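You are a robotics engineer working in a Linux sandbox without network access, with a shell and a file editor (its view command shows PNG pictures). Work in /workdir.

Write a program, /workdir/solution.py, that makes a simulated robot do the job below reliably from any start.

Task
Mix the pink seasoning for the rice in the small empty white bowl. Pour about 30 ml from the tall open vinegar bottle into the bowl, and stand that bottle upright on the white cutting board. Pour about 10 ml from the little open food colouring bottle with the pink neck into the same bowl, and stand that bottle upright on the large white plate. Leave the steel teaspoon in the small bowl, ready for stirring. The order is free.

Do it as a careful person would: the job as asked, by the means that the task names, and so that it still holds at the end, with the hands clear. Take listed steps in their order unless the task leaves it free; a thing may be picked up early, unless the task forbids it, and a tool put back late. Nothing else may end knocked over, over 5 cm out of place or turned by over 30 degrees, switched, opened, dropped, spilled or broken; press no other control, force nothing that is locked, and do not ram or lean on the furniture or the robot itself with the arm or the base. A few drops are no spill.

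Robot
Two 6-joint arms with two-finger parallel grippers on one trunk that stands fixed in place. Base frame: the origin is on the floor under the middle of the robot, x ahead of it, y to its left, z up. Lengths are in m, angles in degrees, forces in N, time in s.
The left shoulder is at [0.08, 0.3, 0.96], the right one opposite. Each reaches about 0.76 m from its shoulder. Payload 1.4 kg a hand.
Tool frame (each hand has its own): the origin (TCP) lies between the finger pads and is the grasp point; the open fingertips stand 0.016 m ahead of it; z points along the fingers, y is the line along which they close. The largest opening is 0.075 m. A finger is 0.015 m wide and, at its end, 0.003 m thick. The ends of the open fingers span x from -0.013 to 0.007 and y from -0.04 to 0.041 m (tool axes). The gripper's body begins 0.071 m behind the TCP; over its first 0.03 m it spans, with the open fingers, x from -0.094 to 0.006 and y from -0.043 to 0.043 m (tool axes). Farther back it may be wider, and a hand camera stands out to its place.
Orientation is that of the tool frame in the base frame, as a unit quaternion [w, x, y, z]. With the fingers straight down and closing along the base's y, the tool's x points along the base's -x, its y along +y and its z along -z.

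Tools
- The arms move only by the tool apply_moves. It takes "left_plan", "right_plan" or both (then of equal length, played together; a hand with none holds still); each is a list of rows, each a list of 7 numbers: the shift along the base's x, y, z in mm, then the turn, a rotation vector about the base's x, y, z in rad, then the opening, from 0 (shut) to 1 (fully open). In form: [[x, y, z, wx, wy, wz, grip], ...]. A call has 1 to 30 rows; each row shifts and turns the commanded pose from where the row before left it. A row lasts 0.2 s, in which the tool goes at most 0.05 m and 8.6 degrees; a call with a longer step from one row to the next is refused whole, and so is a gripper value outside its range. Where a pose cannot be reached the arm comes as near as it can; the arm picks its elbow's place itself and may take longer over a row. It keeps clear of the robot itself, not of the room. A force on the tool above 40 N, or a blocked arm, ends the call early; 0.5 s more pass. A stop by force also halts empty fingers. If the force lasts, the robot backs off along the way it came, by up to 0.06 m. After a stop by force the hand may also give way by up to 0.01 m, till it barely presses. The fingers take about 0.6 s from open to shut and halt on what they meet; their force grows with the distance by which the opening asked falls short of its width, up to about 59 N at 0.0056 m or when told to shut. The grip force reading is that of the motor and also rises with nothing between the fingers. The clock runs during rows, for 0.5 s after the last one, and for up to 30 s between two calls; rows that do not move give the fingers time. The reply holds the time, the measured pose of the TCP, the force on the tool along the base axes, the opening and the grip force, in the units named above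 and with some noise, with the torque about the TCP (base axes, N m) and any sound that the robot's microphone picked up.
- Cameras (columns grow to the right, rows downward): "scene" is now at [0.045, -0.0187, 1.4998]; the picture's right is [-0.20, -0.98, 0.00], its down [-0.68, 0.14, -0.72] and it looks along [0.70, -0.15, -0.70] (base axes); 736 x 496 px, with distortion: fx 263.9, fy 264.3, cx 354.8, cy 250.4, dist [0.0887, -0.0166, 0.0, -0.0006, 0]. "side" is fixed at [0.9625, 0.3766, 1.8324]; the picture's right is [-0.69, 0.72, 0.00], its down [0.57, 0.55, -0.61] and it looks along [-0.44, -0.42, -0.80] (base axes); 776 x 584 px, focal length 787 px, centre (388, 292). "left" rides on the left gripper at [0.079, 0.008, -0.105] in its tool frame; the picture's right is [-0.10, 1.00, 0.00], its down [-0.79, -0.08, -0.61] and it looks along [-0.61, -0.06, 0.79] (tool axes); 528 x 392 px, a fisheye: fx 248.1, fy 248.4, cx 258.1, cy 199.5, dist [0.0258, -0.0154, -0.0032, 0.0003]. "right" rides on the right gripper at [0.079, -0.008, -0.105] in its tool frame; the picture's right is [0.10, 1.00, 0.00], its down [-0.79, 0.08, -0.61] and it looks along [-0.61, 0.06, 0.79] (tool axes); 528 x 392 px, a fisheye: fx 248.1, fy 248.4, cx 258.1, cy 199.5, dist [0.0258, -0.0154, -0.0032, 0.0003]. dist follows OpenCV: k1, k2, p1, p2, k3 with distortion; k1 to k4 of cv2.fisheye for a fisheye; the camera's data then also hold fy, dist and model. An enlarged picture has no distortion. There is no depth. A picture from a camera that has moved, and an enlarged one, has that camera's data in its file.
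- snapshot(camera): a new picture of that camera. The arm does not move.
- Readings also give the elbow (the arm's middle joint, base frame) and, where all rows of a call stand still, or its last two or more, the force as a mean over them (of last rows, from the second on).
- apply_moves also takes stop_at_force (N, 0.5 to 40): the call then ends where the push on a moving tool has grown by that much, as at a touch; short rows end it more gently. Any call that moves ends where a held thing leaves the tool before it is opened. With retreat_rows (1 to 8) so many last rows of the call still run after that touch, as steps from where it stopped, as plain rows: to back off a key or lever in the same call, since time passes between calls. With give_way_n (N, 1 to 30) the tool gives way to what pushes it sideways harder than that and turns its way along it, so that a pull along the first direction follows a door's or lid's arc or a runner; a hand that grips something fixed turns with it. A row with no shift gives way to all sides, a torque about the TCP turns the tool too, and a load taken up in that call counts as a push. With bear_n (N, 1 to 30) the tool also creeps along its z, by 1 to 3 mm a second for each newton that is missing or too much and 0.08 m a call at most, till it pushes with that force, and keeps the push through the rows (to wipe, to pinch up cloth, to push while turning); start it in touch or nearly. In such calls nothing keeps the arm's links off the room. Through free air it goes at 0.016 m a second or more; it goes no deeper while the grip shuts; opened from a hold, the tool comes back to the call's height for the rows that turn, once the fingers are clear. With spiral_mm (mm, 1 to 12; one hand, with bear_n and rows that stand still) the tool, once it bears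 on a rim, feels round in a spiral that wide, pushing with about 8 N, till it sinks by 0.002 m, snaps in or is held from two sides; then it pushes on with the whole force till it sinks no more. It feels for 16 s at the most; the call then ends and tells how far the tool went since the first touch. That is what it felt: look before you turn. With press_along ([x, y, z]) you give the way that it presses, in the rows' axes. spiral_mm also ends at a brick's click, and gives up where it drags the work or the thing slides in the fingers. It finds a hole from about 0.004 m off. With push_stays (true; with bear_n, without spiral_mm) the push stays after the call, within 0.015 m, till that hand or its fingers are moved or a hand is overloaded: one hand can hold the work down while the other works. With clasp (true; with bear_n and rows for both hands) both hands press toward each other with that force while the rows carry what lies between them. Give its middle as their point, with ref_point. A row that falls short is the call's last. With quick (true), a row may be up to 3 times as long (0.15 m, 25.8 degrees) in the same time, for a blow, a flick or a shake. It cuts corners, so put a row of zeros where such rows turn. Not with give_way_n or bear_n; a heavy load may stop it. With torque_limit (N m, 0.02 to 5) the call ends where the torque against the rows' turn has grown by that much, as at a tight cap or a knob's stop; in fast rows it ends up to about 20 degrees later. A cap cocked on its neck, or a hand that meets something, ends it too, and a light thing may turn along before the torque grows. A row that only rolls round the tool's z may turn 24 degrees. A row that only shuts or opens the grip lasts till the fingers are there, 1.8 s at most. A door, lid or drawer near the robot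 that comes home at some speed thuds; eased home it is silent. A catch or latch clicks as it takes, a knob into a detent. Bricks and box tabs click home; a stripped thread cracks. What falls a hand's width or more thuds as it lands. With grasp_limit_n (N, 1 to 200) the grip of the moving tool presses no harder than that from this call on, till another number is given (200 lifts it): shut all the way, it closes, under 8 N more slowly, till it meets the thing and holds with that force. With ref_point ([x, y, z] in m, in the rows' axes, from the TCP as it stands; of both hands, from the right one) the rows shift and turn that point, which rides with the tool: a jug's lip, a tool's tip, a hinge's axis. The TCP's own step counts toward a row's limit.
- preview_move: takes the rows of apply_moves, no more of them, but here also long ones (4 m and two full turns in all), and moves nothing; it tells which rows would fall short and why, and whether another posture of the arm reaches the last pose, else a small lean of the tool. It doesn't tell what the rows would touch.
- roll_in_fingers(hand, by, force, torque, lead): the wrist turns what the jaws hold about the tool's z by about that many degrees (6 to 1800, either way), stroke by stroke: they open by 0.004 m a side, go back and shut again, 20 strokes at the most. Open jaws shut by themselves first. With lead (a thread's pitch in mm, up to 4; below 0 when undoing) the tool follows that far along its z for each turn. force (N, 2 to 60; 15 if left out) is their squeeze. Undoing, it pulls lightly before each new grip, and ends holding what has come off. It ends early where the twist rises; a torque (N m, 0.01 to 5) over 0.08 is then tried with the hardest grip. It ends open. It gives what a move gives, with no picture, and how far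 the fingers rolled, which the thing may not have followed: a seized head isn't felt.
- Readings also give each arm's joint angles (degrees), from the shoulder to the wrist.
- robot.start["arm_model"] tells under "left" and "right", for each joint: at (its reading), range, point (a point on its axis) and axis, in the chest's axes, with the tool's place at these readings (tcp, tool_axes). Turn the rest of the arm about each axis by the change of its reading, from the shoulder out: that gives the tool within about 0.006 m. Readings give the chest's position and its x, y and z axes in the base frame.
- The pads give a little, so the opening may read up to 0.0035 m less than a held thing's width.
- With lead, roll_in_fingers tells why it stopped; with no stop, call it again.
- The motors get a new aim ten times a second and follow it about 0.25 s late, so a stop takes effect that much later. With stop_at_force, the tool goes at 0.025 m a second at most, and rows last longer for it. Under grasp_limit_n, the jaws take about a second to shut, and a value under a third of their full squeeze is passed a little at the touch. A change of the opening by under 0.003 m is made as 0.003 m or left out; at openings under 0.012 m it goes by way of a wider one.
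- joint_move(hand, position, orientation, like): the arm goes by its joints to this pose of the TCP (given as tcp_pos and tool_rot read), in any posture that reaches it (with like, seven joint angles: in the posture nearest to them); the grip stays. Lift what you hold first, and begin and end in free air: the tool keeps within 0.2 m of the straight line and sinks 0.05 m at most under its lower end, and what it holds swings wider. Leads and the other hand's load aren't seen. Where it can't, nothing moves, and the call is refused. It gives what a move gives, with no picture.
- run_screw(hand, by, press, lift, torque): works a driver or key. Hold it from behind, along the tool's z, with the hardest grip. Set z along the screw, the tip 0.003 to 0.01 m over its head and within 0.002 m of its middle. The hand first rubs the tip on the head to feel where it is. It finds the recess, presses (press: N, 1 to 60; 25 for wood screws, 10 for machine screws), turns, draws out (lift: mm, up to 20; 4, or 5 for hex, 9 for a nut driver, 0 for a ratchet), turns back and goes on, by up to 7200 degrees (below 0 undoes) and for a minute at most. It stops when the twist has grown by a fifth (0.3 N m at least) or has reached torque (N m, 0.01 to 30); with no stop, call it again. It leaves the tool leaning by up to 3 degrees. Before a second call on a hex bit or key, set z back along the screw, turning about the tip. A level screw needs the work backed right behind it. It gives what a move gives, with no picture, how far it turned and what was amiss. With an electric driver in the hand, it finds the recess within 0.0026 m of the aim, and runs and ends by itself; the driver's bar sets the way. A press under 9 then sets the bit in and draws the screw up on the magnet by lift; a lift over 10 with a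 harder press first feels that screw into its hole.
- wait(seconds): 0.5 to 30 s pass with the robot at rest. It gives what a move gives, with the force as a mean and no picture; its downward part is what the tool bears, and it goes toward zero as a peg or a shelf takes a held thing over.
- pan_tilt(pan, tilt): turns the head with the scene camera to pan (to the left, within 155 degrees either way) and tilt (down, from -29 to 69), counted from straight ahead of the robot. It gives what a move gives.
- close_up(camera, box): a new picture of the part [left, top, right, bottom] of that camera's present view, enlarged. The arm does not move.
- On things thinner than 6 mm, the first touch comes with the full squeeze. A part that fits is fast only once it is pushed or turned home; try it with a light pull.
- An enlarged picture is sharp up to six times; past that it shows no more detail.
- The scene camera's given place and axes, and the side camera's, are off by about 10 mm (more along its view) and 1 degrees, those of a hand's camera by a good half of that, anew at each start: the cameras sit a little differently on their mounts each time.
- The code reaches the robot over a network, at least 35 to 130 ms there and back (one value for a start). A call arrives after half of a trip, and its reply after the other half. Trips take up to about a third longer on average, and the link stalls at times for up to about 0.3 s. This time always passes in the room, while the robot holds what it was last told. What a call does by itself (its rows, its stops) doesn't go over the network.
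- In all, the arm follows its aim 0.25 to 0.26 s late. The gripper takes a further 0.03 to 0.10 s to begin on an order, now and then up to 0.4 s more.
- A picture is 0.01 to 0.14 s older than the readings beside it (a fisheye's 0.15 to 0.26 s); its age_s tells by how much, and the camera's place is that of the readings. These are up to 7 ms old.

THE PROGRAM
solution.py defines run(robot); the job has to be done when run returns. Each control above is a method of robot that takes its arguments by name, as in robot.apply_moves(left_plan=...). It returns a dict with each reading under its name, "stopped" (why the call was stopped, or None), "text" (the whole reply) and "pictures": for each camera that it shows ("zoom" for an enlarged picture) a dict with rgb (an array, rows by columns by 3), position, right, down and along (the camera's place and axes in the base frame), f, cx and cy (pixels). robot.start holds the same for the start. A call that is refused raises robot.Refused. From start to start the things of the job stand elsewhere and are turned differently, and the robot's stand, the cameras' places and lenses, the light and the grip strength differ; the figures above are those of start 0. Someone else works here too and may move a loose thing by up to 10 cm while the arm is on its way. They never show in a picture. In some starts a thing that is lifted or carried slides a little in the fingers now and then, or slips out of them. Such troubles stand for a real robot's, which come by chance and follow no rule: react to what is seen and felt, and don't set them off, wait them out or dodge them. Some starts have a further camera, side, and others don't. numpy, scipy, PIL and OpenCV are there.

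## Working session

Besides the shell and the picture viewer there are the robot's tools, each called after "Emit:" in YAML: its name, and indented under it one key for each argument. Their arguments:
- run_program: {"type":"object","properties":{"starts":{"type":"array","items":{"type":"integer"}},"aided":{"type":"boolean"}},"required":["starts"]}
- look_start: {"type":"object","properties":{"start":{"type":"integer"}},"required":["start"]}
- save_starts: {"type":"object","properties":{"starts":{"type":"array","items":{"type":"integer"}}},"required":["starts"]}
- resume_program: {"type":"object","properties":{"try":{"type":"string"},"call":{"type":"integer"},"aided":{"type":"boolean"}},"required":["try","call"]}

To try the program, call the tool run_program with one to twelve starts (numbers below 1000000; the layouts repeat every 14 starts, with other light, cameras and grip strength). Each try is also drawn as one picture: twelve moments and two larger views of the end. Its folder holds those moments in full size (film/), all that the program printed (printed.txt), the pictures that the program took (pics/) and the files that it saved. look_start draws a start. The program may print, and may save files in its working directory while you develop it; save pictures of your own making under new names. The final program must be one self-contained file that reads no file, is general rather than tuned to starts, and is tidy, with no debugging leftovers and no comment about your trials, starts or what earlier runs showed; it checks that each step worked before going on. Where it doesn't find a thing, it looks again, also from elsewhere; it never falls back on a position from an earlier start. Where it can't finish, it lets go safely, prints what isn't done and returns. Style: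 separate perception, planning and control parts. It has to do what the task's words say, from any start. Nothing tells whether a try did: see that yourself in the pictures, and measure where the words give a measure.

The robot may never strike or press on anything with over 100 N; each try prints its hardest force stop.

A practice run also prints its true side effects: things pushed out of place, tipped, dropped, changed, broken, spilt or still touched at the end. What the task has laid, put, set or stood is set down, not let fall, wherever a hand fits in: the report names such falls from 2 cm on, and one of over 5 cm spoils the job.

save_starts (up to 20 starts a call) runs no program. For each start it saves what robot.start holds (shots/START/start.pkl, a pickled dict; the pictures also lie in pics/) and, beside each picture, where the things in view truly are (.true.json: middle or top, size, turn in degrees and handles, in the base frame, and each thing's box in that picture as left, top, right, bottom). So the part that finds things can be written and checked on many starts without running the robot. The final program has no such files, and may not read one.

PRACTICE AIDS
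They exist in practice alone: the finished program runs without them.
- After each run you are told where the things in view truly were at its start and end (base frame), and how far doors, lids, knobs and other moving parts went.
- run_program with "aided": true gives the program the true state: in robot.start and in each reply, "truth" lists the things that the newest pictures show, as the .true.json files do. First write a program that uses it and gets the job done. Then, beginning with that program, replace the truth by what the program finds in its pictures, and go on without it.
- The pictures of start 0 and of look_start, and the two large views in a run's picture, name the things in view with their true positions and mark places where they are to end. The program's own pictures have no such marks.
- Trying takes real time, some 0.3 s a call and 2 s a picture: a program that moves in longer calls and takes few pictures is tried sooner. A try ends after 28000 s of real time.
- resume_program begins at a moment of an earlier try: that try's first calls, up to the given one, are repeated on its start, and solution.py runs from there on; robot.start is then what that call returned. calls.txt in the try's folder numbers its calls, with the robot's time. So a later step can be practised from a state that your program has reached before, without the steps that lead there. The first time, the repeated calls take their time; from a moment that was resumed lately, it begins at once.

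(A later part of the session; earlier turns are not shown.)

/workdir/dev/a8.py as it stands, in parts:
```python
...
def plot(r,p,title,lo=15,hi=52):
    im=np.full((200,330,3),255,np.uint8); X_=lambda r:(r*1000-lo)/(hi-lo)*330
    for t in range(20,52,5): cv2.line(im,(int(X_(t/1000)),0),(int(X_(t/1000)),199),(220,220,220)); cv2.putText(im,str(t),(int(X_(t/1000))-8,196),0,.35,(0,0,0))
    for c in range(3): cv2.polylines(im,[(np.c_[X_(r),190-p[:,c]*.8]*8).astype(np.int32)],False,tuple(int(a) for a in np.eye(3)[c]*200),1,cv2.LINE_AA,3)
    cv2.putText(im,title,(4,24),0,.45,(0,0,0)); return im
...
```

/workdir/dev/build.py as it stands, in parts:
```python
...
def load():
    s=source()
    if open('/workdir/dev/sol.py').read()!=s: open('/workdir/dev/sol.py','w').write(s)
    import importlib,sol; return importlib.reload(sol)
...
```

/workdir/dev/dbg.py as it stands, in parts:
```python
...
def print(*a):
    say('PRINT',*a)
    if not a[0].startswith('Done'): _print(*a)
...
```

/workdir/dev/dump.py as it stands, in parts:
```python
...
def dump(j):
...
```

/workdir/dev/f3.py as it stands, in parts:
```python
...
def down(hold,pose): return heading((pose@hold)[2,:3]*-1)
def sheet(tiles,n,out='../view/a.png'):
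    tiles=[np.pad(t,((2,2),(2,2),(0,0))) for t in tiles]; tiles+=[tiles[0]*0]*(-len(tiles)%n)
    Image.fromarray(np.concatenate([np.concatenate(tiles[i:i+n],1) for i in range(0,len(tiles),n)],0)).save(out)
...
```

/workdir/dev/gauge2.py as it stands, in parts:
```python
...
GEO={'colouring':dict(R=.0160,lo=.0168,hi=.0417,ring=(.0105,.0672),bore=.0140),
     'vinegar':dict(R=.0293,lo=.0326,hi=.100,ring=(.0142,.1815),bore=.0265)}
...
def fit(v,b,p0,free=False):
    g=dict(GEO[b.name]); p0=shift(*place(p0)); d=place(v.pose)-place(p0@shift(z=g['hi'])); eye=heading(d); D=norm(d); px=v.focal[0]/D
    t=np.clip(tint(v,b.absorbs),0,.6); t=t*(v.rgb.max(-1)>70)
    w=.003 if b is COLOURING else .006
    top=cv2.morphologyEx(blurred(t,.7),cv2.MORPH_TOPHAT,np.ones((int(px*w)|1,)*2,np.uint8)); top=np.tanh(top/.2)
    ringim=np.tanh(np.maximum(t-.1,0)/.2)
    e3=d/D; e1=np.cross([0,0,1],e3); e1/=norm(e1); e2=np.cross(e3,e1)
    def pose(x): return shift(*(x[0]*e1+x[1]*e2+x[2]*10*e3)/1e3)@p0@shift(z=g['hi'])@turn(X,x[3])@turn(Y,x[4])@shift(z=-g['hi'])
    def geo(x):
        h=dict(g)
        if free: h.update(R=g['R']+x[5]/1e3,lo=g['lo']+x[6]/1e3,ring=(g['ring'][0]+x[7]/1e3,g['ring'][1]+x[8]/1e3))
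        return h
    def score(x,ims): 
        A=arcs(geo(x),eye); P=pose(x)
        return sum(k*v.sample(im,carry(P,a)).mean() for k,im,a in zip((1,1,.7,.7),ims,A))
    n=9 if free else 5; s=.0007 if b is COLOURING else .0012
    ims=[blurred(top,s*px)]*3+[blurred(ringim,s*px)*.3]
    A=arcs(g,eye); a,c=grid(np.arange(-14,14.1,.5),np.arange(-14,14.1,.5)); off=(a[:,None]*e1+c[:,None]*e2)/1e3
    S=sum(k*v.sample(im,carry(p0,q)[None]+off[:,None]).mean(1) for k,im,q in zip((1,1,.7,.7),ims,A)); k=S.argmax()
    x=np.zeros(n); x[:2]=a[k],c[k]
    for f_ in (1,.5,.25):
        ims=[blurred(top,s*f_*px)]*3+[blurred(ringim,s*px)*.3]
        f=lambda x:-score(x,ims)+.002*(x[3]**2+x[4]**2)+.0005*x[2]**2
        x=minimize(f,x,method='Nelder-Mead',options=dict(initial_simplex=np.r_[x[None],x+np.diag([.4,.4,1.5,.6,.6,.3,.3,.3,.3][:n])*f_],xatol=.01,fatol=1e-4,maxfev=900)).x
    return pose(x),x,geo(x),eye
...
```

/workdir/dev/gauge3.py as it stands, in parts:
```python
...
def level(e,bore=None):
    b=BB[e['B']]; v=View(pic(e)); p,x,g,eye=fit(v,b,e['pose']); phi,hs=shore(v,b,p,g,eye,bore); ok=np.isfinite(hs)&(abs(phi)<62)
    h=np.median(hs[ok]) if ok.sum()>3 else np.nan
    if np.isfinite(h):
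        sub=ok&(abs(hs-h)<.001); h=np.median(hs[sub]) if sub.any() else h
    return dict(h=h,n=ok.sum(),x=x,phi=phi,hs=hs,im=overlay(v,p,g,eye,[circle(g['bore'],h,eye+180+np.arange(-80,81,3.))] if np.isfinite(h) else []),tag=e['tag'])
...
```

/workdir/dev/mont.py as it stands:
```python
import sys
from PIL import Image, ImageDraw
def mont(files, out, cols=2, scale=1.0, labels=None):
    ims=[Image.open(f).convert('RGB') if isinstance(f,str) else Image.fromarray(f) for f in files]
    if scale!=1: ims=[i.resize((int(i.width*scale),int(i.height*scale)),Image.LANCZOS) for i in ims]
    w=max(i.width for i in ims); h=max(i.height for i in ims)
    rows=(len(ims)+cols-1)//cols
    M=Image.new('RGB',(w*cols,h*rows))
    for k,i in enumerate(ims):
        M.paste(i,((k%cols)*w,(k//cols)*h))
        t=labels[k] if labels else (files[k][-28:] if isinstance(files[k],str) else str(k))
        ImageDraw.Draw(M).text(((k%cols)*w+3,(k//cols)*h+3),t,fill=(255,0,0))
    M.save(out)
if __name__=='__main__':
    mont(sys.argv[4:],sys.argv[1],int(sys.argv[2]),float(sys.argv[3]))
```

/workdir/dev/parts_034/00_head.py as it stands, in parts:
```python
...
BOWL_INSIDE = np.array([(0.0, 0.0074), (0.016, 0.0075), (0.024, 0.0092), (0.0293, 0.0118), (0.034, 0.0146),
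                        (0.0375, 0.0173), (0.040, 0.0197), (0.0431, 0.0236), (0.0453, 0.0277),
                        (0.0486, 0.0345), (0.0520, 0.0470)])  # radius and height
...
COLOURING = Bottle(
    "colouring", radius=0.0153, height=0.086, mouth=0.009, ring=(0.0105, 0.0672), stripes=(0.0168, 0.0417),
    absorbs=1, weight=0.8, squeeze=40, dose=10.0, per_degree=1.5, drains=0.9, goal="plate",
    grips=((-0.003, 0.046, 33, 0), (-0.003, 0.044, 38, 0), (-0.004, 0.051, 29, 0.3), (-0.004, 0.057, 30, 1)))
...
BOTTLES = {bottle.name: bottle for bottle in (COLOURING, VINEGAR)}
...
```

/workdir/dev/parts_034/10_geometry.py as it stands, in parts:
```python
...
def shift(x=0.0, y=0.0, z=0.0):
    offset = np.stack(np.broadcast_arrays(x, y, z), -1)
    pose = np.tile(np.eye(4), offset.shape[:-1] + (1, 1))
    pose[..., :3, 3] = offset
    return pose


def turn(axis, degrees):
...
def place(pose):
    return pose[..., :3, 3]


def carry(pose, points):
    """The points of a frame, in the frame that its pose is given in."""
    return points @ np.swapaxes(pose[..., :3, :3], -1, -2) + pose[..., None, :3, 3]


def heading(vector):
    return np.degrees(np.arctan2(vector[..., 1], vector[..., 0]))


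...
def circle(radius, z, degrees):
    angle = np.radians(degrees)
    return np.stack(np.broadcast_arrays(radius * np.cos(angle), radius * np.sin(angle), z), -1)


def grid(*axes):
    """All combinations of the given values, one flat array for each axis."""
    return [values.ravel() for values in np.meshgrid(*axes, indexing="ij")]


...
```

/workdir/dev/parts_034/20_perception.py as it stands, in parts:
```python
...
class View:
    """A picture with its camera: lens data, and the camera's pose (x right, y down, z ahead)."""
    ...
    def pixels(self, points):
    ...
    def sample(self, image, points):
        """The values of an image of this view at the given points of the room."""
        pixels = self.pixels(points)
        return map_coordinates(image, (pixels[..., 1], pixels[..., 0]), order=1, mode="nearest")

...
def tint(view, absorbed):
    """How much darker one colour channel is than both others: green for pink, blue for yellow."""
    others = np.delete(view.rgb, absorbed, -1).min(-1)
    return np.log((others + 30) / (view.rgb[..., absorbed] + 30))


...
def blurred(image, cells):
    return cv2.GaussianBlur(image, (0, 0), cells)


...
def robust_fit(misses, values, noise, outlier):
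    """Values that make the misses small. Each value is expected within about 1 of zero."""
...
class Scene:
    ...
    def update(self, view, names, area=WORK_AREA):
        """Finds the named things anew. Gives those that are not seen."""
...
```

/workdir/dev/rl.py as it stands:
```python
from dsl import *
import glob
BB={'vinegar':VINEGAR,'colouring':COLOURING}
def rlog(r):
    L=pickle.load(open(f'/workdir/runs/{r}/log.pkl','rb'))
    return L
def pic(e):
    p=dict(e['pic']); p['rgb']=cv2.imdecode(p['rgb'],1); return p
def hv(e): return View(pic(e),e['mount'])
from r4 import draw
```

View /workdir/view/a.png

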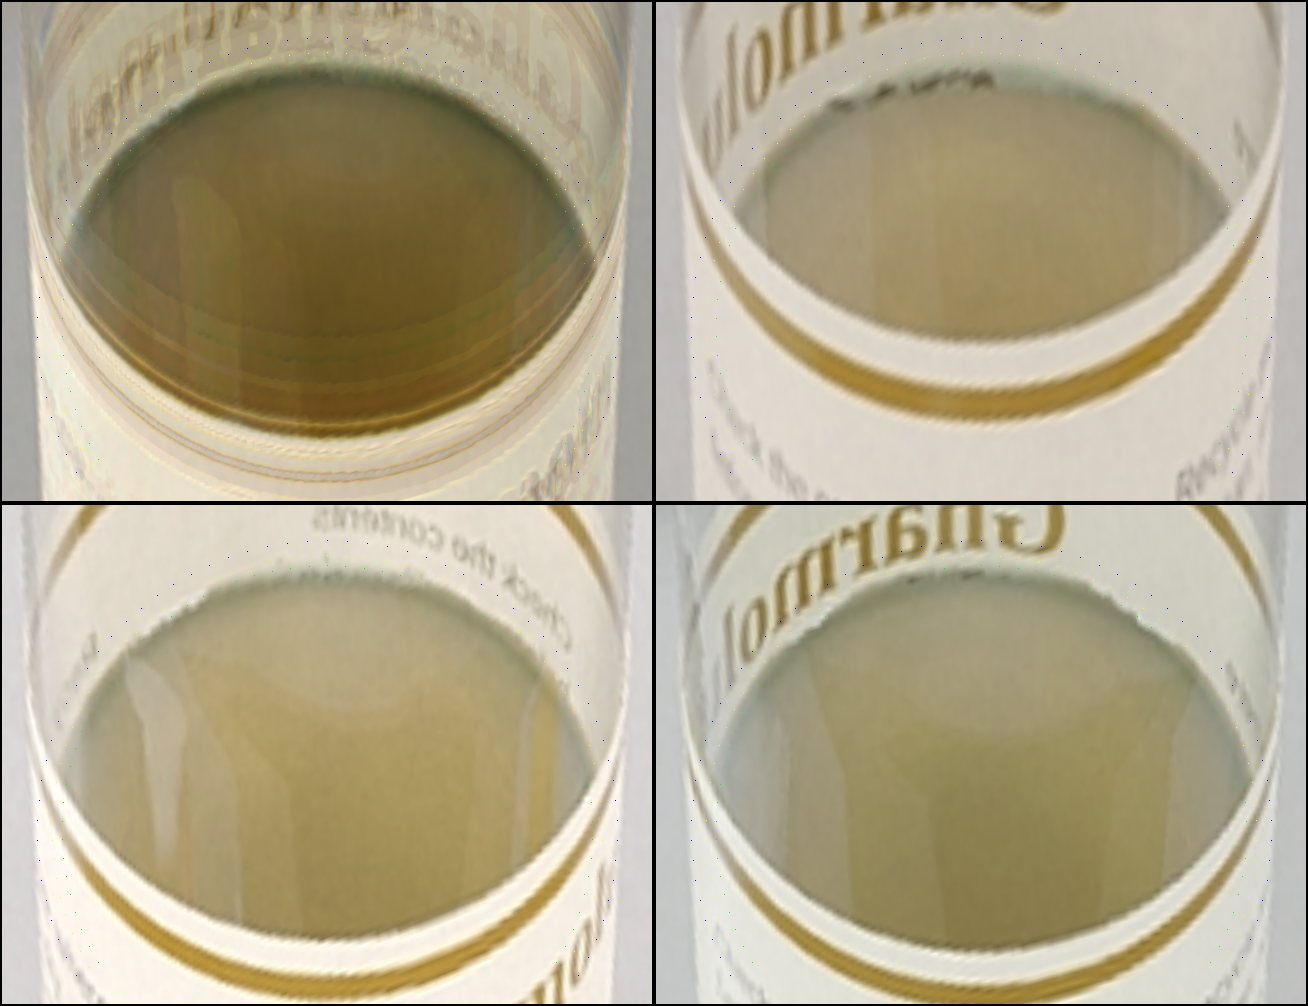

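```bash
cd /workdir/dev; cat > gauge4.py <<'E'
import gauge2, gauge3
from gauge3 import *
from scipy.optimize import least_squares
GEO['colouring'].update(R=.0162,lo=.0165,hi=.0418,ring=(.0108,.0672),bore=.0148)
GEO['vinegar'].update(R=.0292,lo=.0318,hi=.1002,ring=(.0139,.1822),bore=.0278)
_fit=gauge2.fit
def fit(v,b,p0,free=False):
    """coarse fit, then least squares on the traced middles of the stripes"""
    p,x,g,eye=_fit(v,b,p0); t=np.clip(tint(v,b.absorbs),0,1.2); w=.0011 if b is COLOURING else .0026
    near=eye+np.arange(-72,73,2.); far=eye+180+np.arange(-66,67,2.)
    sets=[(g['lo'],near),(g['hi'],near),(g['hi'],far)]; dz=np.linspace(-w,w,41); e3=place(v.pose)-place(p); e3/=norm(e3)
    p00=shift(*place(p))@shift(z=0); c=place(p@shift(z=g['hi'])); y=np.zeros(5)
    def pose(y): return shift(*(c+y[:3]/1e3))@turn(X,y[3])@turn(Y,y[4])@shift(z=-g['hi'])
    y[3:]=x[3:5]
    for it in range(4):
        P=pose(y); obs=[]
        for z,A in sets:
            prof=v.sample(t,carry(P,circle(g['R'],z+dz[None,:],A[:,None]))); base=np.maximum(prof[:,:4].mean(1),prof[:,-4:].mean(1)); pk=prof[:,8:-8].max(1)
            q=np.maximum(prof-(base+.35*(pk-base))[:,None],0); good=(pk-base>.08)&(base<.45*pk)
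            off=(q*dz).sum(1)/np.maximum(q.sum(1),1e-9); wd=(q>0).sum(1)
            if good.any(): good&=abs(wd-np.median(wd[good]))<6
            m=circle(g['R'],z,A[good]); px=v.pixels(carry(P,circle(g['R'],z+off[good],A[good])))
            tg=v.pixels(carry(P,circle(g['R'],z,A[good]+1)))-v.pixels(carry(P,m)); n=np.c_[-tg[:,1],tg[:,0]]/norm(tg,axis=1,keepdims=True); obs.append((m,px,n))
        m,px,n=(np.concatenate(a) for a in zip(*obs))
        f=lambda y:np.r_[((v.pixels(carry(pose(y),m))-px)*n).sum(1)/.3,y[3:]/1.]
        r=least_squares(f,y,loss='soft_l1'); y=r.x
    x=np.r_[0,0,(place(pose(y))-place(p0))@e3*100,y[3:],len(obs[2][0]),np.median(abs(r.fun))*.3]
    return pose(y),x,g,eye
gauge3.fit=fit
def hist(a):
    r,B=a; L=pickle.load(open(f'/workdir/runs/{r}/lev.pkl','rb')); out=[]
    for e in L:
        if e['B']==B and (not out or e['T']!=out[-1]['T'] or e['tag'][1]!=out[-1]['tag'][1]):
            try: l=level(e)
            except Exception as ex: continue
            l['T']=e['T']; l.pop('im'); out.append(l)
    return out
if __name__=='__main__':
    from multiprocessing import Pool
    cv2.setNumThreads(1); res={}
    RR=[d.split('/')[-1] for a in sys.argv[1:] for d in sorted(glob.glob(f'/workdir/runs/{a}*')) if glob.glob(d+'/lev.pkl')]
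    for i,B in enumerate(BOTTLES):
        A=np.pi*GEO[B]['bore']**2*1e6; O=Pool(2).map(hist,[(r,B) for r in RR])
        for r,o in zip(RR,O):
            res.setdefault(r,{})[B]=o; last=None; s=''
            for l in o:
                if last is None or not abs(l['h']-last)<.00015: s+=f"[{l['tag'][1][i]:.1f}: h{l['h']*1e3:.1f} n{l['n']} d{l['x'][2]:.1f} t{l['x'][3]:.1f},{l['x'][4]:.1f} > {(o[0]['h']-l['h'])*A:.1f}] "; last=l['h']
            print(r[-3:],s)
    pickle.dump(res,open('g4_'+'_'.join(sys.argv[1:])+'.pkl','wb'))
E
time python3 gauge4.py 037 038 2>&1 | grep -v Warn
```

```text
227 [0.0: h36.8 n60 d-1.8 t0.1,-1.3 > 0.0] [10.8: h19.8 n49 d-1.9 t0.3,-1.2 > 11.7] 
228 [0.0: h36.8 n28 d0.9 t-0.5,-1.2 > 0.0] [11.9: h17.3 n32 d-2.1 t-1.1,0.4 > 13.4] [11.7: h17.6 n30 d-2.4 t-1.3,0.6 > 13.2] 
229 [0.0: h36.9 n57 d1.5 t1.3,-1.1 > 0.0] [12.0: h15.2 n23 d1.8 t1.4,-1.1 > 14.9] 
230 [0.0: h36.9 n61 d0.8 t0.9,-1.8 > 0.0] [9.5: h24.9 n46 d-1.8 t-0.2,-0.1 > 8.3] [9.3: h24.7 n45 d-1.5 t-0.1,-0.2 > 8.4] 
231 [0.0: h36.9 n61 d-1.6 t-0.3,-0.5 > 0.0] [9.5: h22.6 n49 d-1.5 t0.1,-0.5 > 9.8] 
232 [0.0: h36.8 n61 d-2.0 t1.2,-1.2 > 0.0] [11.6: h16.5 n32 d-1.7 t1.5,-1.1 > 14.0] 
234 [0.0: h36.7 n42 d0.4 t0.8,-0.3 > 0.0] [10.6: h21.3 n41 d-2.3 t0.1,1.7 > 10.6] [10.6: h18.6 n38 d0.9 t1.1,-0.2 > 12.4] 
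235 [0.0: h36.9 n41 d1.8 t0.3,-1.0 > 0.0] [10.0: h20.9 n37 d2.2 t0.4,-1.1 > 11.1] 
236 [0.0: h34.9 n27 d3.9 t-0.5,-1.7 > 0.0] [11.1: h16.6 n39 d4.6 t0.5,-2.4 > 12.6] [11.1: h19.7 n40 d1.0 t-0.6,-0.2 > 10.5] 
239 [0.0: h36.8 n39 d0.8 t0.4,-0.0 > 0.0] [10.5: h17.5 n7 d1.0 t0.7,0.0 > 13.3] 
240 [0.0: h37.1 n37 d0.7 t0.3,-1.0 > 0.0] [9.2: h23.7 n46 d0.9 t0.4,-1.1 > 9.2] 
247 [0.0: h11.5 n19 d1.6 t0.0,-0.0 > 0.0] [12.3: h15.6 n29 d-1.8 t0.4,-0.5 > -2.8] 
200 [0.0: h37.0 n36 d1.0 t-0.2,0.2 > 0.0] [4.4: h28.5 n37 d1.1 t-0.3,0.2 > 5.9] [9.2: h22.6 n48 d0.8 t0.1,0.2 > 9.9] [9.8: h21.1 n45 d0.9 t0.0,0.1 > 10.9] 
201 [0.0: h37.0 n58 d1.0 t-1.0,-0.8 > 0.0] [8.9: h25.6 n47 d0.7 t-0.8,-0.7 > 7.8] [9.0: h24.5 n48 d0.8 t-0.8,-0.7 > 8.6] 
202 [0.0: h36.9 n61 d1.4 t1.3,-0.5 > 0.0] [9.2: h25.6 n45 d-0.3 t0.4,1.0 > 7.8] [9.5: h25.4 n44 d-0.9 t0.2,1.3 > 7.9] [9.6: h25.5 n44 d-1.0 t0.1,1.4 > 7.8] [9.6: h25.3 n44 d-0.8 t0.2,1.2 > 8.0] [9.5: h25.1 n44 d-0.4 t0.3,1.1 > 8.1] [9.8: h24.0 n41 d-1.0 t0.1,1.4 > 8.9] 
203 [0.0: h36.7 n60 d-0.0 t-0.6,-0.3 > 0.0] [9.3: h23.9 n48 d0.1 t-0.2,-0.3 > 8.8] [9.6: h23.2 n47 d0.0 t-0.2,-0.3 > 9.3] [9.5: h23.1 n47 d0.2 t-0.6,-0.3 > 9.4] [9.7: h23.2 n50 d-0.1 t-0.2,-0.3 > 9.3] 
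204 [0.0: h36.8 n61 d1.7 t-0.0,-0.8 > 0.0] [9.3: h23.7 n47 d1.6 t0.4,-0.6 > 9.0] [9.5: h23.3 n45 d1.7 t0.3,-0.6 > 9.3] [9.9: h21.4 n40 d1.6 t0.3,-0.6 > 10.6] 
205 [0.0: h36.9 n30 d-0.9 t-0.5,0.2 > 0.0] [9.4: h22.6 n48 d-1.9 t-0.3,0.1 > 9.9] [10.0: h20.8 n43 d-1.9 t-0.2,0.1 > 11.1] 
206 [0.0: h36.6 n41 d3.5 t0.1,-1.0 > 0.0] [0.0: h35.4 n32 d3.2 t-0.2,-0.9 > 0.8] [8.9: h24.4 n38 d3.4 t0.4,-0.9 > 8.4] [9.5: h19.6 n41 d5.4 t1.1,-2.1 > 11.7] [9.8: h21.4 n41 d3.5 t0.4,-1.0 > 10.5] [9.8: h19.6 n40 d5.5 t1.1,-2.1 > 11.7] 
207 [0.0: h36.8 n35 d1.4 t-0.5,-0.5 > 0.0] [9.9: h20.8 n42 d1.2 t-0.5,-0.6 > 11.0] [10.0: h20.3 n41 d1.2 t-0.5,-0.6 > 11.4] 
208 [0.0: h36.9 n34 d0.5 t-0.4,0.8 > 0.0] [10.3: h20.2 n45 d0.5 t-0.1,0.8 > 11.5] 
209 [0.0: h36.9 n61 d2.7 t-0.7,-1.2 > 0.0] [9.9: h21.4 n46 d2.2 t-0.5,-1.2 > 10.7] [10.4: h20.1 n40 d2.3 t-0.5,-1.2 > 11.6] 
210 [0.0: h36.8 n60 d1.7 t0.1,-0.9 > 0.0] [9.4: h23.5 n45 d1.7 t0.4,-0.9 > 9.1] 
211 [0.0: h36.7 n30 d0.7 t0.5,0.0 > 0.0] [9.1: h24.7 n36 d0.8 t0.7,-0.0 > 8.2] [9.6: h22.9 n39 d0.8 t0.7,-0.0 > 9.4] 
227 [0.0: h64.7 n39 d-3.4 t-0.2,-1.0 > 0.0] [25.8: hnan n0 d-3.7 t-0.1,-1.1 > nan] 
228 [0.0: h84.5 n61 d1.2 t-0.8,-1.1 > 0.0] [27.9: h72.4 n61 d0.2 t-0.4,-1.1 > 29.4] [27.5: h71.3 n35 d1.0 t-0.6,-1.1 > 32.0] 
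229 [0.0: h81.9 n61 d-0.5 t0.9,-0.9 > 0.0] [26.7: h68.8 n32 d0.1 t1.1,-0.9 > 31.8] 
230 [0.0: h72.3 n53 d-0.5 t0.6,-1.5 > 0.0] [30.7: hnan n0 d0.1 t0.7,-1.5 > nan] 
231 [0.0: h85.2 n61 d-3.0 t-0.4,-0.2 > 0.0] [28.7: h70.9 n37 d-3.3 t-0.3,-0.3 > 34.7] 
232 [0.0: h78.7 n61 d-3.4 t0.8,-0.9 > 0.0] [31.1: h64.7 n25 d-3.7 t1.0,-1.0 > 34.0] 
234 [0.0: h70.5 n53 d-0.9 t0.6,0.0 > 0.0] [23.1: hnan n0 d-1.6 t0.7,-0.1 > nan] 
235 [0.0: h78.1 n59 d1.6 t-0.2,-0.9 > 0.0] [29.4: h64.8 n25 d2.0 t0.0,-1.0 > 32.4] 
236 [0.0: h84.7 n61 d2.1 t-0.8,-0.5 > 0.0] [30.8: h69.7 n27 d2.4 t-0.8,-0.5 > 36.4] 
239 [0.0: h71.0 n53 d-0.3 t0.1,0.2 > 0.0] [25.1: hnan n0 d-0.8 t0.2,0.1 > nan] 
240 [0.0: h86.6 n61 d0.0 t-0.1,-0.9 > 0.0] [24.2: h73.8 n46 d0.0 t0.1,-0.9 > 31.1] 
247 [0.0: h75.3 n61 d-2.3 t0.0,-0.6 > 0.0] [27.3: h62.5 n21 d-3.0 t-0.1,-0.6 > 31.1] 
200 [0.0: h69.0 n30 d0.1 t-0.6,0.4 > 0.0] [26.5: h57.5 n55 d0.6 t0.1,0.4 > 27.9] [35.1: h54.5 n51 d0.6 t-0.3,0.4 > 35.2] [43.4: h51.7 n49 d0.5 t-0.2,0.4 > 42.0] 
201 [0.0: h70.2 n59 d1.5 t-1.5,-0.4 > 0.0] [27.0: h56.3 n22 d1.4 t-1.3,-0.5 > 33.7] [30.0: h55.1 n20 d1.4 t-1.3,-0.5 > 36.7] [37.4: hnan n0 d1.4 t-1.3,-0.6 > nan] 
202 [0.0: h85.5 n61 d-0.1 t1.0,-0.3 > 0.0] [23.8: h73.6 n54 d-0.1 t1.0,-0.2 > 28.9] [29.2: h71.6 n52 d-0.2 t1.0,-0.3 > 33.6] [36.8: h69.1 n47 d-0.1 t1.0,-0.3 > 39.8] 
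203 [0.0: h69.0 n33 d-0.6 t-0.7,-0.1 > 0.0] [26.8: h56.2 n51 d-0.4 t-0.4,-0.1 > 31.2] [31.8: h54.9 n49 d-0.4 t-0.4,-0.1 > 34.4] [37.3: h52.8 n47 d-0.4 t-0.4,-0.1 > 39.5] 
204 [0.0: h80.8 n61 d1.3 t-0.4,-0.5 > 0.0] [24.9: h67.5 n47 d1.2 t-0.1,-0.5 > 32.3] [25.1: h67.7 n47 d1.2 t-0.1,-0.6 > 31.8] [30.3: h66.3 n45 d1.2 t-0.1,-0.5 > 35.2] [36.8: h64.2 n41 d1.2 t-0.1,-0.5 > 40.3] 
205 [0.0: h65.4 n49 d-2.2 t-0.7,0.3 > 0.0] [22.6: h53.8 n23 d-2.2 t-0.7,0.3 > 28.2] [25.9: h52.7 n19 d-2.2 t-0.7,0.3 > 30.8] [30.4: hnan n0 d-2.2 t-0.8,0.1 > nan] 
206 [0.0: h80.3 n61 d3.2 t-0.1,-0.7 > 0.0] [24.1: h68.4 n59 d2.9 t-0.1,-0.8 > 28.9] [31.1: h66.1 n57 d3.0 t0.2,-0.8 > 34.5] [36.0: h64.9 n53 d3.0 t-0.1,-0.7 > 37.4] 
207 [0.0: h71.1 n48 d2.0 t-1.1,-0.4 > 0.0] 
208 [0.0: h86.7 n61 d-0.0 t-0.6,1.0 > 0.0] 
209 [0.0: h84.7 n61 d2.3 t-1.1,-0.9 > 0.0] [23.0: h72.9 n61 d1.9 t-0.7,-1.0 > 28.6] [26.5: h72.1 n61 d1.9 t-0.8,-1.0 > 30.6] [34.3: h69.9 n61 d1.9 t-0.8,-1.0 > 35.9] 
210 [0.0: h84.6 n61 d0.9 t-0.1,-0.7 > 0.0] 
211 [0.0: h65.1 n43 d-0.5 t0.2,0.2 > 0.0] [25.9: h52.5 n34 d-0.1 t0.7,-0.0 > 30.6] [29.6: h51.6 n32 d-0.1 t0.5,0.1 > 32.8] [36.7: h48.9 n27 d-0.0 t0.6,0.1 > 39.3] 
real	0m39.732s
user	1m10.414s
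sys	0m6.057s
```

```bash
cd /workdir/dev; python3 - <<'E'
s=open('gauge4.py').read()
s=s.replace("    p,x,g,eye=_fit(v,b,p0);","    p,x,g,eye=_fit(v,b,p0,known=KNOWN[0]);")
s=s.replace("_fit=gauge2.fit","_fit=gauge2.fit; KNOWN=[None]")
s=s.replace("f=lambda y:np.r_[((v.pixels(carry(pose(y),m))-px)*n).sum(1)/.3,y[3:]/1.]",
 "K=KNOWN[0]; f=lambda y:np.r_[((v.pixels(carry(pose(y),m))-px)*n).sum(1)/.3,y[3:]/1. if K is None else np.tile(np.r_[(y[3:]-K[1:])/.4,((place(pose(y))-place(p0))@e3*100-K[0])/1.],6)]")
s=s.replace("def hist(a):\n    r,B=a;","def hist(a):\n    r,B,KNOWN[0]=a;")
s=s.replace("for i,B in enumerate(BOTTLES):","for i,B in ((1,'vinegar'),(0,'colouring')):")
s=s.replace("[(r,B) for r in RR]","[(r,B,np.median([l['x'][2:5] for l in res[r]['vinegar']],0)+[0,.3,-.1] if i==0 else None) for r in RR]")
s=s.replace("(o[0]['h']-l['h'])*A","((o[0]['h'] if i else .03685)-l['h'])*A")
open('gauge4.py','w').write(s)
s=open('gauge2.py').read()
s=s.replace("def fit(v,b,p0,free=False):","def fit(v,b,p0,free=False,known=None):")
s=s.replace("    ims=[blurred(top,s*px)]*3+[blurred(ringim,s*px)*.3]\n    A=arcs","    K=np.zeros(3) if known is None else known; pw=1 if known is None else 40\n    ims=[blurred(top,s*px)]*3+[blurred(ringim,s*px)*.3]\n    A=arcs")
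s=s.replace("a,c=grid(np.arange(-14,14.1,.5),np.arange(-14,14.1,.5))","a,c=grid(np.arange(-5,5.1,.25),np.arange(-6,6.1,.25))")
s=s.replace("carry(p0,q)[None]","carry(pose(np.r_[0,0,K]),q)[None]")
s=s.replace("x[:2]=a[k],c[k]","x[:2]=a[k],c[k]; x[2:5]=K")
s=s.replace(".002*(x[3]**2+x[4]**2)+.0005*x[2]**2","pw*(.002*((x[3]-K[1])**2+(x[4]-K[2])**2)+.0005*(x[2]-K[0])**2)")
open('gauge2.py','w').write(s)
E
python3 gauge4.py 037 038 2>&1 | grep -v Warn | tail -24 | sed 's/ n[0-9]* d[-0-9.]* t[-0-9.,]*//g'; ls ../runs/037_start227 ../runs/038_start200; cat dsl.py | head -20
```

```text
227 [0.0: h36.8 > 0.0] [10.8: h19.8 > 11.7] 
228 [0.0: h36.8 > 0.0] [11.9: h15.2 > 14.9] 
229 [0.0: h36.9 > -0.0] [12.0: h15.2 > 14.9] 
230 [0.0: h36.9 > -0.1] [9.5: h22.6 > 9.8] 
231 [0.0: h36.9 > -0.0] [9.5: h22.6 > 9.8] 
232 [0.0: h36.8 > 0.0] [11.6: h16.6 > 14.0] 
234 [0.0: h36.7 > 0.1] [10.6: h18.7 > 12.5] 
235 [0.0: h37.0 > -0.1] [10.0: h20.9 > 11.0] 
236 [0.0: h36.6 > 0.1] [11.1: h19.0 > 12.3] 
239 [0.0: h36.8 > 0.0] [10.5: h17.5 > 13.3] 
240 [0.0: h37.1 > -0.1] [9.2: h23.7 > 9.1] 
247 [0.0: h36.8 > 0.1] [12.3: h15.5 > 14.7] 
200 [0.0: h37.0 > -0.1] [4.4: h28.5 > 5.8] [9.2: h22.6 > 9.8] [9.8: h21.1 > 10.8] 
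201 [0.0: h37.0 > -0.1] [8.9: h25.6 > 7.7] [9.0: h24.5 > 8.5] 
202 [0.0: h36.9 > -0.0] [9.2: h24.3 > 8.6] [9.5: h23.7 > 9.1] [9.5: h24.2 > 8.7] [9.5: h23.6 > 9.1] [9.8: h22.2 > 10.1] [9.7: h22.0 > 10.2] [9.7: h22.3 > 10.0] [9.7: h22.1 > 10.1] [9.7: h22.3 > 10.0] 
203 [0.0: h36.8 > 0.1] [9.3: h23.9 > 8.9] [9.6: h23.3 > 9.3] [9.5: h23.1 > 9.5] [9.7: h23.2 > 9.4] 
204 [0.0: h36.8 > 0.0] [9.3: h23.8 > 9.0] [9.5: h23.3 > 9.3] [9.9: h21.4 > 10.6] 
205 [0.0: h36.9 > -0.1] [9.4: h22.6 > 9.8] [10.0: h20.8 > 11.0] 
206 [0.0: h36.6 > 0.2] [0.0: h35.4 > 1.0] [8.9: h24.4 > 8.6] [9.5: h21.4 > 10.6] 
207 [0.0: h36.8 > 0.0] [9.9: h20.8 > 11.0] [10.0: h20.3 > 11.4] 
208 [0.0: h36.9 > -0.1] [10.3: h20.2 > 11.4] 
209 [0.0: h36.9 > -0.0] [9.9: h21.4 > 10.6] [10.4: h20.1 > 11.5] 
210 [0.0: h36.8 > 0.0] [9.4: h23.6 > 9.2] 
211 [0.0: h36.6 > 0.2] [9.1: h24.7 > 8.4] [9.6: h22.9 > 9.6] 
../runs/037_start227:
calls.txt
dbg.txt
film
film.png
lev.pkl
log.pkl
pics
printed.txt
solution.py

../runs/038_start200:
calls.txt
dbg.txt
film
film.png
lev.pkl
log.pkl
pics
printed.txt
solution.py
import pickle,numpy as np,build,cv2,sys,time,functools
from mont import mont
np.set_printoptions(precision=3,suppress=True,linewidth=190)
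S=build.load(); globals().update({k:v for k,v in vars(S).items() if not k.startswith('__')})
exec(open('/workdir/dev/ds.py').read().split('def run(')[0])
def log(s): return pickle.load(open(f'/workdir/runs/{"012" if s<2 else "013"}_start{s}/log.pkl','rb'))
def P(e): return list(e['pics'].values())[0]
def reading(e,h):
    w,x,y,z=e['state'][h+'_tool_rot']; p=shift(*e['state'][h+'_tcp_pos']); p[:3,:3]=Rotation.from_quat([x,y,z,w]).as_matrix(); return p
def U(a): return np.clip(a,0,255).astype(np.uint8)
```

```bash
cd /workdir/dev; cat > g6.py <<'E'
from gauge4 import *
import gauge4
res=pickle.load(open('g4_037_038.pkl','rb')); r='038_start206'
gauge4.KNOWN[0]=np.median([l['x'][2:5] for l in res[r]['vinegar']],0)+[0,.3,-.1]
L=[e for e in pickle.load(open(f'/workdir/runs/{r}/lev.pkl','rb')) if e['B']=='colouring'][:4]; T=[]
for e in L: l=level(e); print(e['tag'],e['T'],l['h'],l['n']); T.append(l['im'])
sheet(T,4)
E
python3 g6.py 2>&1 | grep -v Warn; grep -v "refit_outline\|find_bottle\|agree\|find_spoon" ../runs/038_start206/dbg.txt | head -30 | cut -c1-170
cat > g7.py <<'E'
from f3 import *
res=pickle.load(open('g4_037_038.pkl','rb')); AC,AV=np.pi*.0148**2*1e6,np.pi*.0278**2*1e6; D=[]
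for r,o in res.items():
    L=pickle.load(open(f'/workdir/runs/{r}/log.pkl','rb')); P=[e for e in L if 'bowl' in e and 'res' in e]
    lev=pickle.load(open(f'/workdir/runs/{r}/lev.pkl','rb')); times=sorted({e['tag'][0] for e in lev})
    def true(t):
        c=[l for l in o['colouring'] if l['tag'][0]<=t+.01][-1]; v=[l for l in o['vinegar'] if l['tag'][0]<=t+.01][-1]
        return (.03685-c['h'])*AC,(o['vinegar'][0]['h']-v['h'])*AV
    for t in times:
        c,v=true(t)
        before=[e for e in P if e['state']['time']<t]; after=[e for e in P if e['state']['time']>=t]
        for kind,e in (('over',before and 'dose' in before[-1]['stack'] and before[-1]),('park',after and 'dose' not in after[0]['stack'] and after[0])):
            if e and c>2 and np.isfinite(v): D.append(dict(r=r,t=t,kind=kind,c=c,v=v if v>3 else 0,read=e['res'],pic=e['pic'],bowl=e['bowl'],T=e['T']['small rice bowl']))
pickle.dump(D,open('pool_ds.pkl','wb')); print(len(D))
E
python3 g7.py
```

```text
(25.2, [0.0, 0.0]) ([0.512, 0.001, 0.943], 0) 0.036629818890196834 41
(113.7, [0.0, 0.0]) ([0.432, -0.201, 0.943], 0) 0.035370035462965785 32
(257.7, [8.9, 0.0]) ([0.448, 0.209, 0.949], 0) 0.02441367279454063 38
(257.7, [8.9, 0.0]) ([0.448, 0.209, 0.949], 0) 0.024415728384721308 38
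18 [12 p2] camera_mount [2. 6. 2.] [-0.2  0.   0. ]
24 [20 p5] camera_mount [ 1.  5. -1.] [-0.1 -0.  -0.2]
25 [24 p8] update unseen [] boa[ 0.835 -0.006] pla[0.468 0.226] bow[ 0.616 -0.1  ] vin[ 0.546 -0.259] col[0.523 0.011] pin[0.655 0.353] yel[ 0.563 -0.401] spo[0.44  0.025
25 [28 p12] pool_volume 0.0
25 [28 p12] plan_errand right 4.04 True [-0.003  0.     0.046]
61 [49 p17] pick w [0.0302, 0.0307]
61 [49 p17] pour 2.61 toward -90.0 twist 50 above 0.038 aside [ 0.    -0.015  0.   ]
61 PRINT Trying again: the bowl is not seen where it was
70 [54 p20] update unseen [] boa[ 0.835 -0.006] pla[0.468 0.226] bow[ 0.616 -0.1  ] vin[ 0.546 -0.259] pin[0.655 0.353] yel[ 0.563 -0.401] spo[0.44  0.025]
70 [56 p22] pool_volume 0.0
70 [56 p22] pour 2.61 toward -90.0 twist 50 above 0.038 aside [ 0.    -0.015  0.   ]
84 [60 p24] pool_volume 0.0
88 [61 p24] trim tilt aim 70.00 read 69.43 err [-1. -1. -3.] F [6.1, 1.5, 0.4]
90 [63 p25] check_hold True secure True [ 0.001 -0.     0.048] 38.2
90 [63 p25] pour inf toward -180.0 twist -70 above 0.03 aside [-0.06 -0.06  0.  ]
104 [70 p26] lower_to_touch True [ 5.  0. -2.]
110 [74 p27] put w [0.0302, 0.0589]
114 [77 p29] update unseen [] boa[ 0.835 -0.006] pla[0.468 0.226] bow[ 0.616 -0.1  ] vin[ 0.546 -0.259] col[ 0.443 -0.201] pin[0.655 0.353] yel[ 0.563 -0.401] spo[0.44  0
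114 [81 p33] pool_volume 0.0
114 [81 p33] plan_errand right 3.99 True [-0.004  0.     0.051]
146 [102 p40] pick w [0.0302, 0.0307]
146 [102 p40] pour 3.37 toward 127.5 twist -40 above 0.03 aside [ 0.    -0.015  0.   ]
156 [106 p42] pool_volume 0.0
159 [107 p42] trim tilt aim 70.00 read 69.44 err [ 1. -1. -1.] F [6.8, 2.0, 1.0]
165 [110 p43] trim tilt aim 82.00 read 81.30 err [ 1. -2. -1.] F [5.0, 1.8, 0.7]
168 [112 p44] pool_volume 0.0
168 [112 p44] advance 0.0 next 84.13
173 [114 p45] trim tilt aim 84.13 read 83.46 err [ 1. -2. -0.] F [4.7, 1.8, -0.2]
175 [116 p46] pool_volume 0.0
175 [116 p46] advance 0.0 next 86.26
242
```

View /workdir/view/a.png

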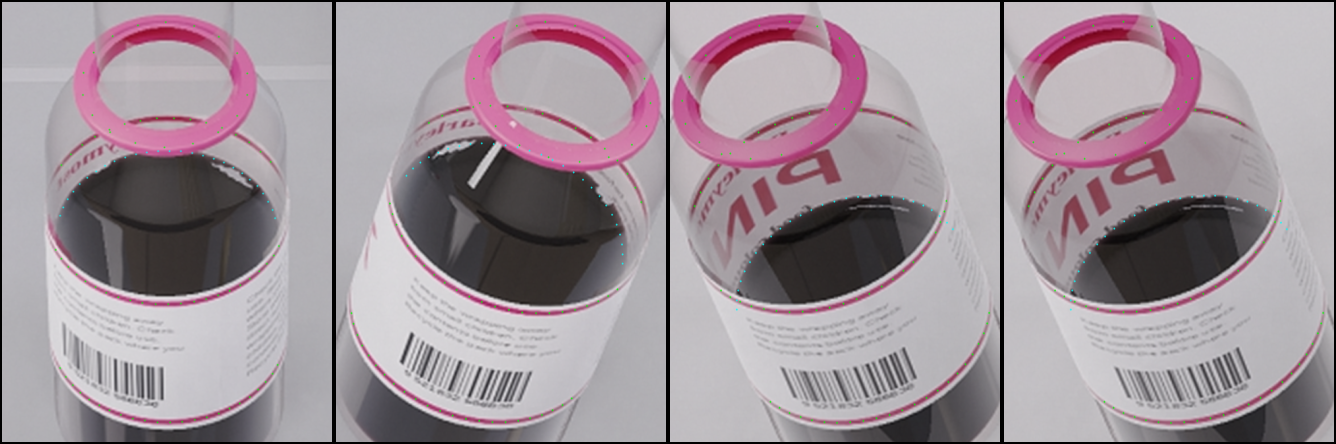

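```bash
cd /workdir/dev; cat > g8.py <<'E'
from f3 import *
D=pickle.load(open('pool_ds.pkl','rb'))
def prep(d):
    v=View(pic(d)); bowl=d['bowl']; A=np.arange(-130,131,4); angles=heading(place(bowl)-place(v.pose))+A
    radii=np.arange(0.008,BOWL_INSIDE[-1,0],0.0001); walls=circle(radii,np.interp(radii,*BOWL_INSIDE.T),angles[:,None])
    return np.stack([v.sample(v.rgb[...,c],carry(bowl,walls)) for c in range(3)],-1).astype(np.float32)
if __name__=='__main__':
    for d in D: d['u']=prep(d); v=View(pic(d)); d['eye']=carry(inv(d['bowl']),place(v.pose)[None])[0]; d['head']=heading(place(d['bowl'])-place(v.pose)); d.pop('pic')
    pickle.dump(D,open('pool_u.pkl','wb'))
    import matplotlib; matplotlib.use('Agg'); import matplotlib.pyplot as plt
    f,a=plt.subplots(1,2,figsize=(15,7))
    for d in D:
        if d['read'] is None: continue
        k=int(d['v']>0); a[k].plot(d['read'],d['c']+d['v'],'r.' if d['kind']=='over' else 'b.'); 
        if d['kind']=='over': a[k].text(d['read'],d['c']+d['v'],d['r'][-3:],fontsize=7)
    a[0].set_xlim(8,13); a[0].grid(); a[1].grid(); f.tight_layout(); f.savefig('../view/a.png')
E
python3 g8.py
```

```text
Traceback (most recent call last):
  File "/workdir/dev/g8.py", line 10, in <module>
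    import matplotlib; matplotlib.use('Agg'); import matplotlib.pyplot as plt
    ^^^^^^^^^^^^^^^^^
ModuleNotFoundError: No module named 'matplotlib'
```

View /workdir/view/a.png

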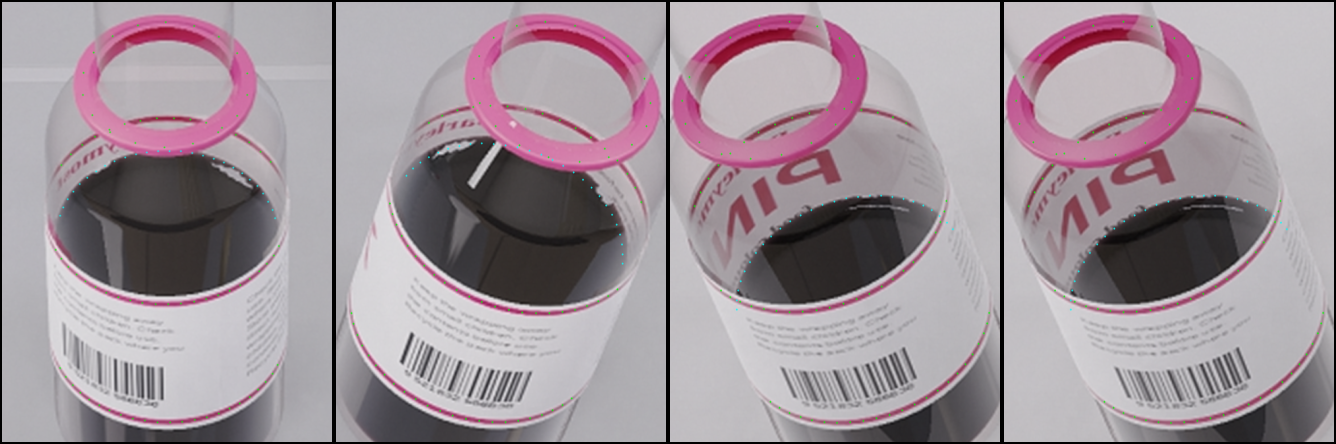

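```bash
cd /workdir/dev; cat > g9.py <<'E'
from f3 import *
D=[d for d in pickle.load(open('pool_u.pkl','rb')) if d['read']]
A=np.arange(-130,131,4); radii=np.arange(0.008,BOWL_INSIDE[-1,0],0.0001)
def shores(d,ch,thr):
    g=gaussian_filter1d(d['u'][...,ch],2,axis=1); gg=gaussian_filter1d(d['u'][...,1],2,axis=1); pr=np.median(gg[5:-5],0)/np.percentile(gg[5:-5],85); near=np.abs(radii-radii[np.argmax(pr>.5)])<.004; out=[]
    for line in g[:,near]:
        st=(line[10:]-line[:-10]).argmax()+5; dk=line[:st].argmin(); dry=line[st:st+30].max()
        out.append(radii[near][dk+np.argmax(line[dk:]>(1-thr)*line[dk]+thr*dry)])
    return np.array(out)
def radius(s,span=110,give=.0005):
    m=abs(A)<=span; s=s[m]; ac=circle(1,0,A[m])[:,:2]; f=lambda v:np.median(s)+.01*v[0]+give*ac@v[1:]-s
    return np.median(s)+.01*robust_fit(f,np.zeros(3),.001,.0015)[0]
def uniq(DD):
    G={}
    for d in DD: G.setdefault((d['r'],round(d['c']*1.5),round(d['v']/1.5),d['kind']),d)
    return list(G.values())
D=uniq(D); C=[d for d in D if d['v']==0 and d['read']>7]; V=[d for d in D if d['v']>0]
def rep(x,DD,deg=1):
    y=np.array([d['c']+d['v'] for d in DD]); k=np.polyfit(x,y,deg); e=y-np.polyval(k,x); return e,k
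if __name__=='__main__':
  print(len(C),len(V))
  for nm,DD in (('col',C),('vin',V)):
    e,k=rep(np.array([d['read'] for d in DD]),DD); print(nm,'reading',e.std().round(2),k)
    for ch in (0,1,2):
        for thr in (.05,.1,.3,.5,.7,.85):
            S=[shores(d,ch,thr) for d in DD]
            print(nm,ch,thr,' '.join('%.2f'%rep(np.array([radius(s,sp,gv) for s in S]),DD)[0].std() for sp,gv in ((60,0),(110,0),(110,.0005),(110,.003),(130,.0005),(130,.003))))
E
python3 g9.py
```

```text
68 71
col reading 0.55 [ 2.071 -9.887]
col 0 0.05 0.64 0.62 0.65 0.72 0.65 0.69
col 0 0.1 0.68 0.63 0.62 0.67 0.61 0.63
col 0 0.3 0.81 0.76 0.75 0.76 0.73 0.73
col 0 0.5 0.68 0.66 0.61 0.59 0.65 0.63
col 0 0.7 0.53 0.52 0.50 0.47 0.54 0.53
col 0 0.85 0.52 0.51 0.49 0.47 0.54 0.55
col 1 0.05 0.60 0.57 0.58 0.65 0.60 0.67
col 1 0.1 0.60 0.56 0.53 0.58 0.56 0.63
col 1 0.3 0.68 0.64 0.59 0.59 0.61 0.64
col 1 0.5 0.61 0.58 0.55 0.53 0.57 0.57
col 1 0.7 0.52 0.51 0.49 0.46 0.52 0.52
col 1 0.85 0.51 0.50 0.48 0.46 0.52 0.52
col 2 0.05 0.58 0.55 0.58 0.66 0.57 0.62
col 2 0.1 0.60 0.56 0.55 0.60 0.55 0.60
col 2 0.3 0.61 0.56 0.52 0.54 0.53 0.55
col 2 0.5 0.65 0.60 0.55 0.54 0.57 0.57
col 2 0.7 0.53 0.50 0.46 0.43 0.52 0.50
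col 2 0.85 0.51 0.49 0.46 0.43 0.52 0.52
vin reading 1.36 [ 0.701 16.625]
vin 0 0.05 1.30 1.28 1.30 1.35 1.33 1.38
vin 0 0.1 1.37 1.32 1.30 1.33 1.34 1.39
vin 0 0.3 1.42 1.38 1.40 1.43 1.40 1.46
vin 0 0.5 1.61 1.59 1.62 1.63 1.62 1.66
vin 0 0.7 1.69 1.68 1.70 1.71 1.70 1.73
vin 0 0.85 1.69 1.67 1.69 1.71 1.69 1.72
vin 1 0.05 1.39 1.32 1.30 1.33 1.40 1.48
vin 1 0.1 1.41 1.35 1.34 1.37 1.42 1.50
vin 1 0.3 1.48 1.42 1.42 1.45 1.51 1.59
vin 1 0.5 1.57 1.52 1.51 1.53 1.56 1.62
vin 1 0.7 1.67 1.64 1.66 1.68 1.70 1.75
vin 1 0.85 1.68 1.65 1.66 1.69 1.68 1.73
vin 2 0.05 1.39 1.36 1.37 1.37 1.38 1.44
vin 2 0.1 1.38 1.34 1.33 1.34 1.34 1.40
vin 2 0.3 1.35 1.32 1.34 1.37 1.34 1.41
vin 2 0.5 1.39 1.36 1.38 1.42 1.36 1.41
vin 2 0.7 1.52 1.48 1.50 1.53 1.48 1.52
vin 2 0.85 1.64 1.62 1.65 1.69 1.60 1.62
```

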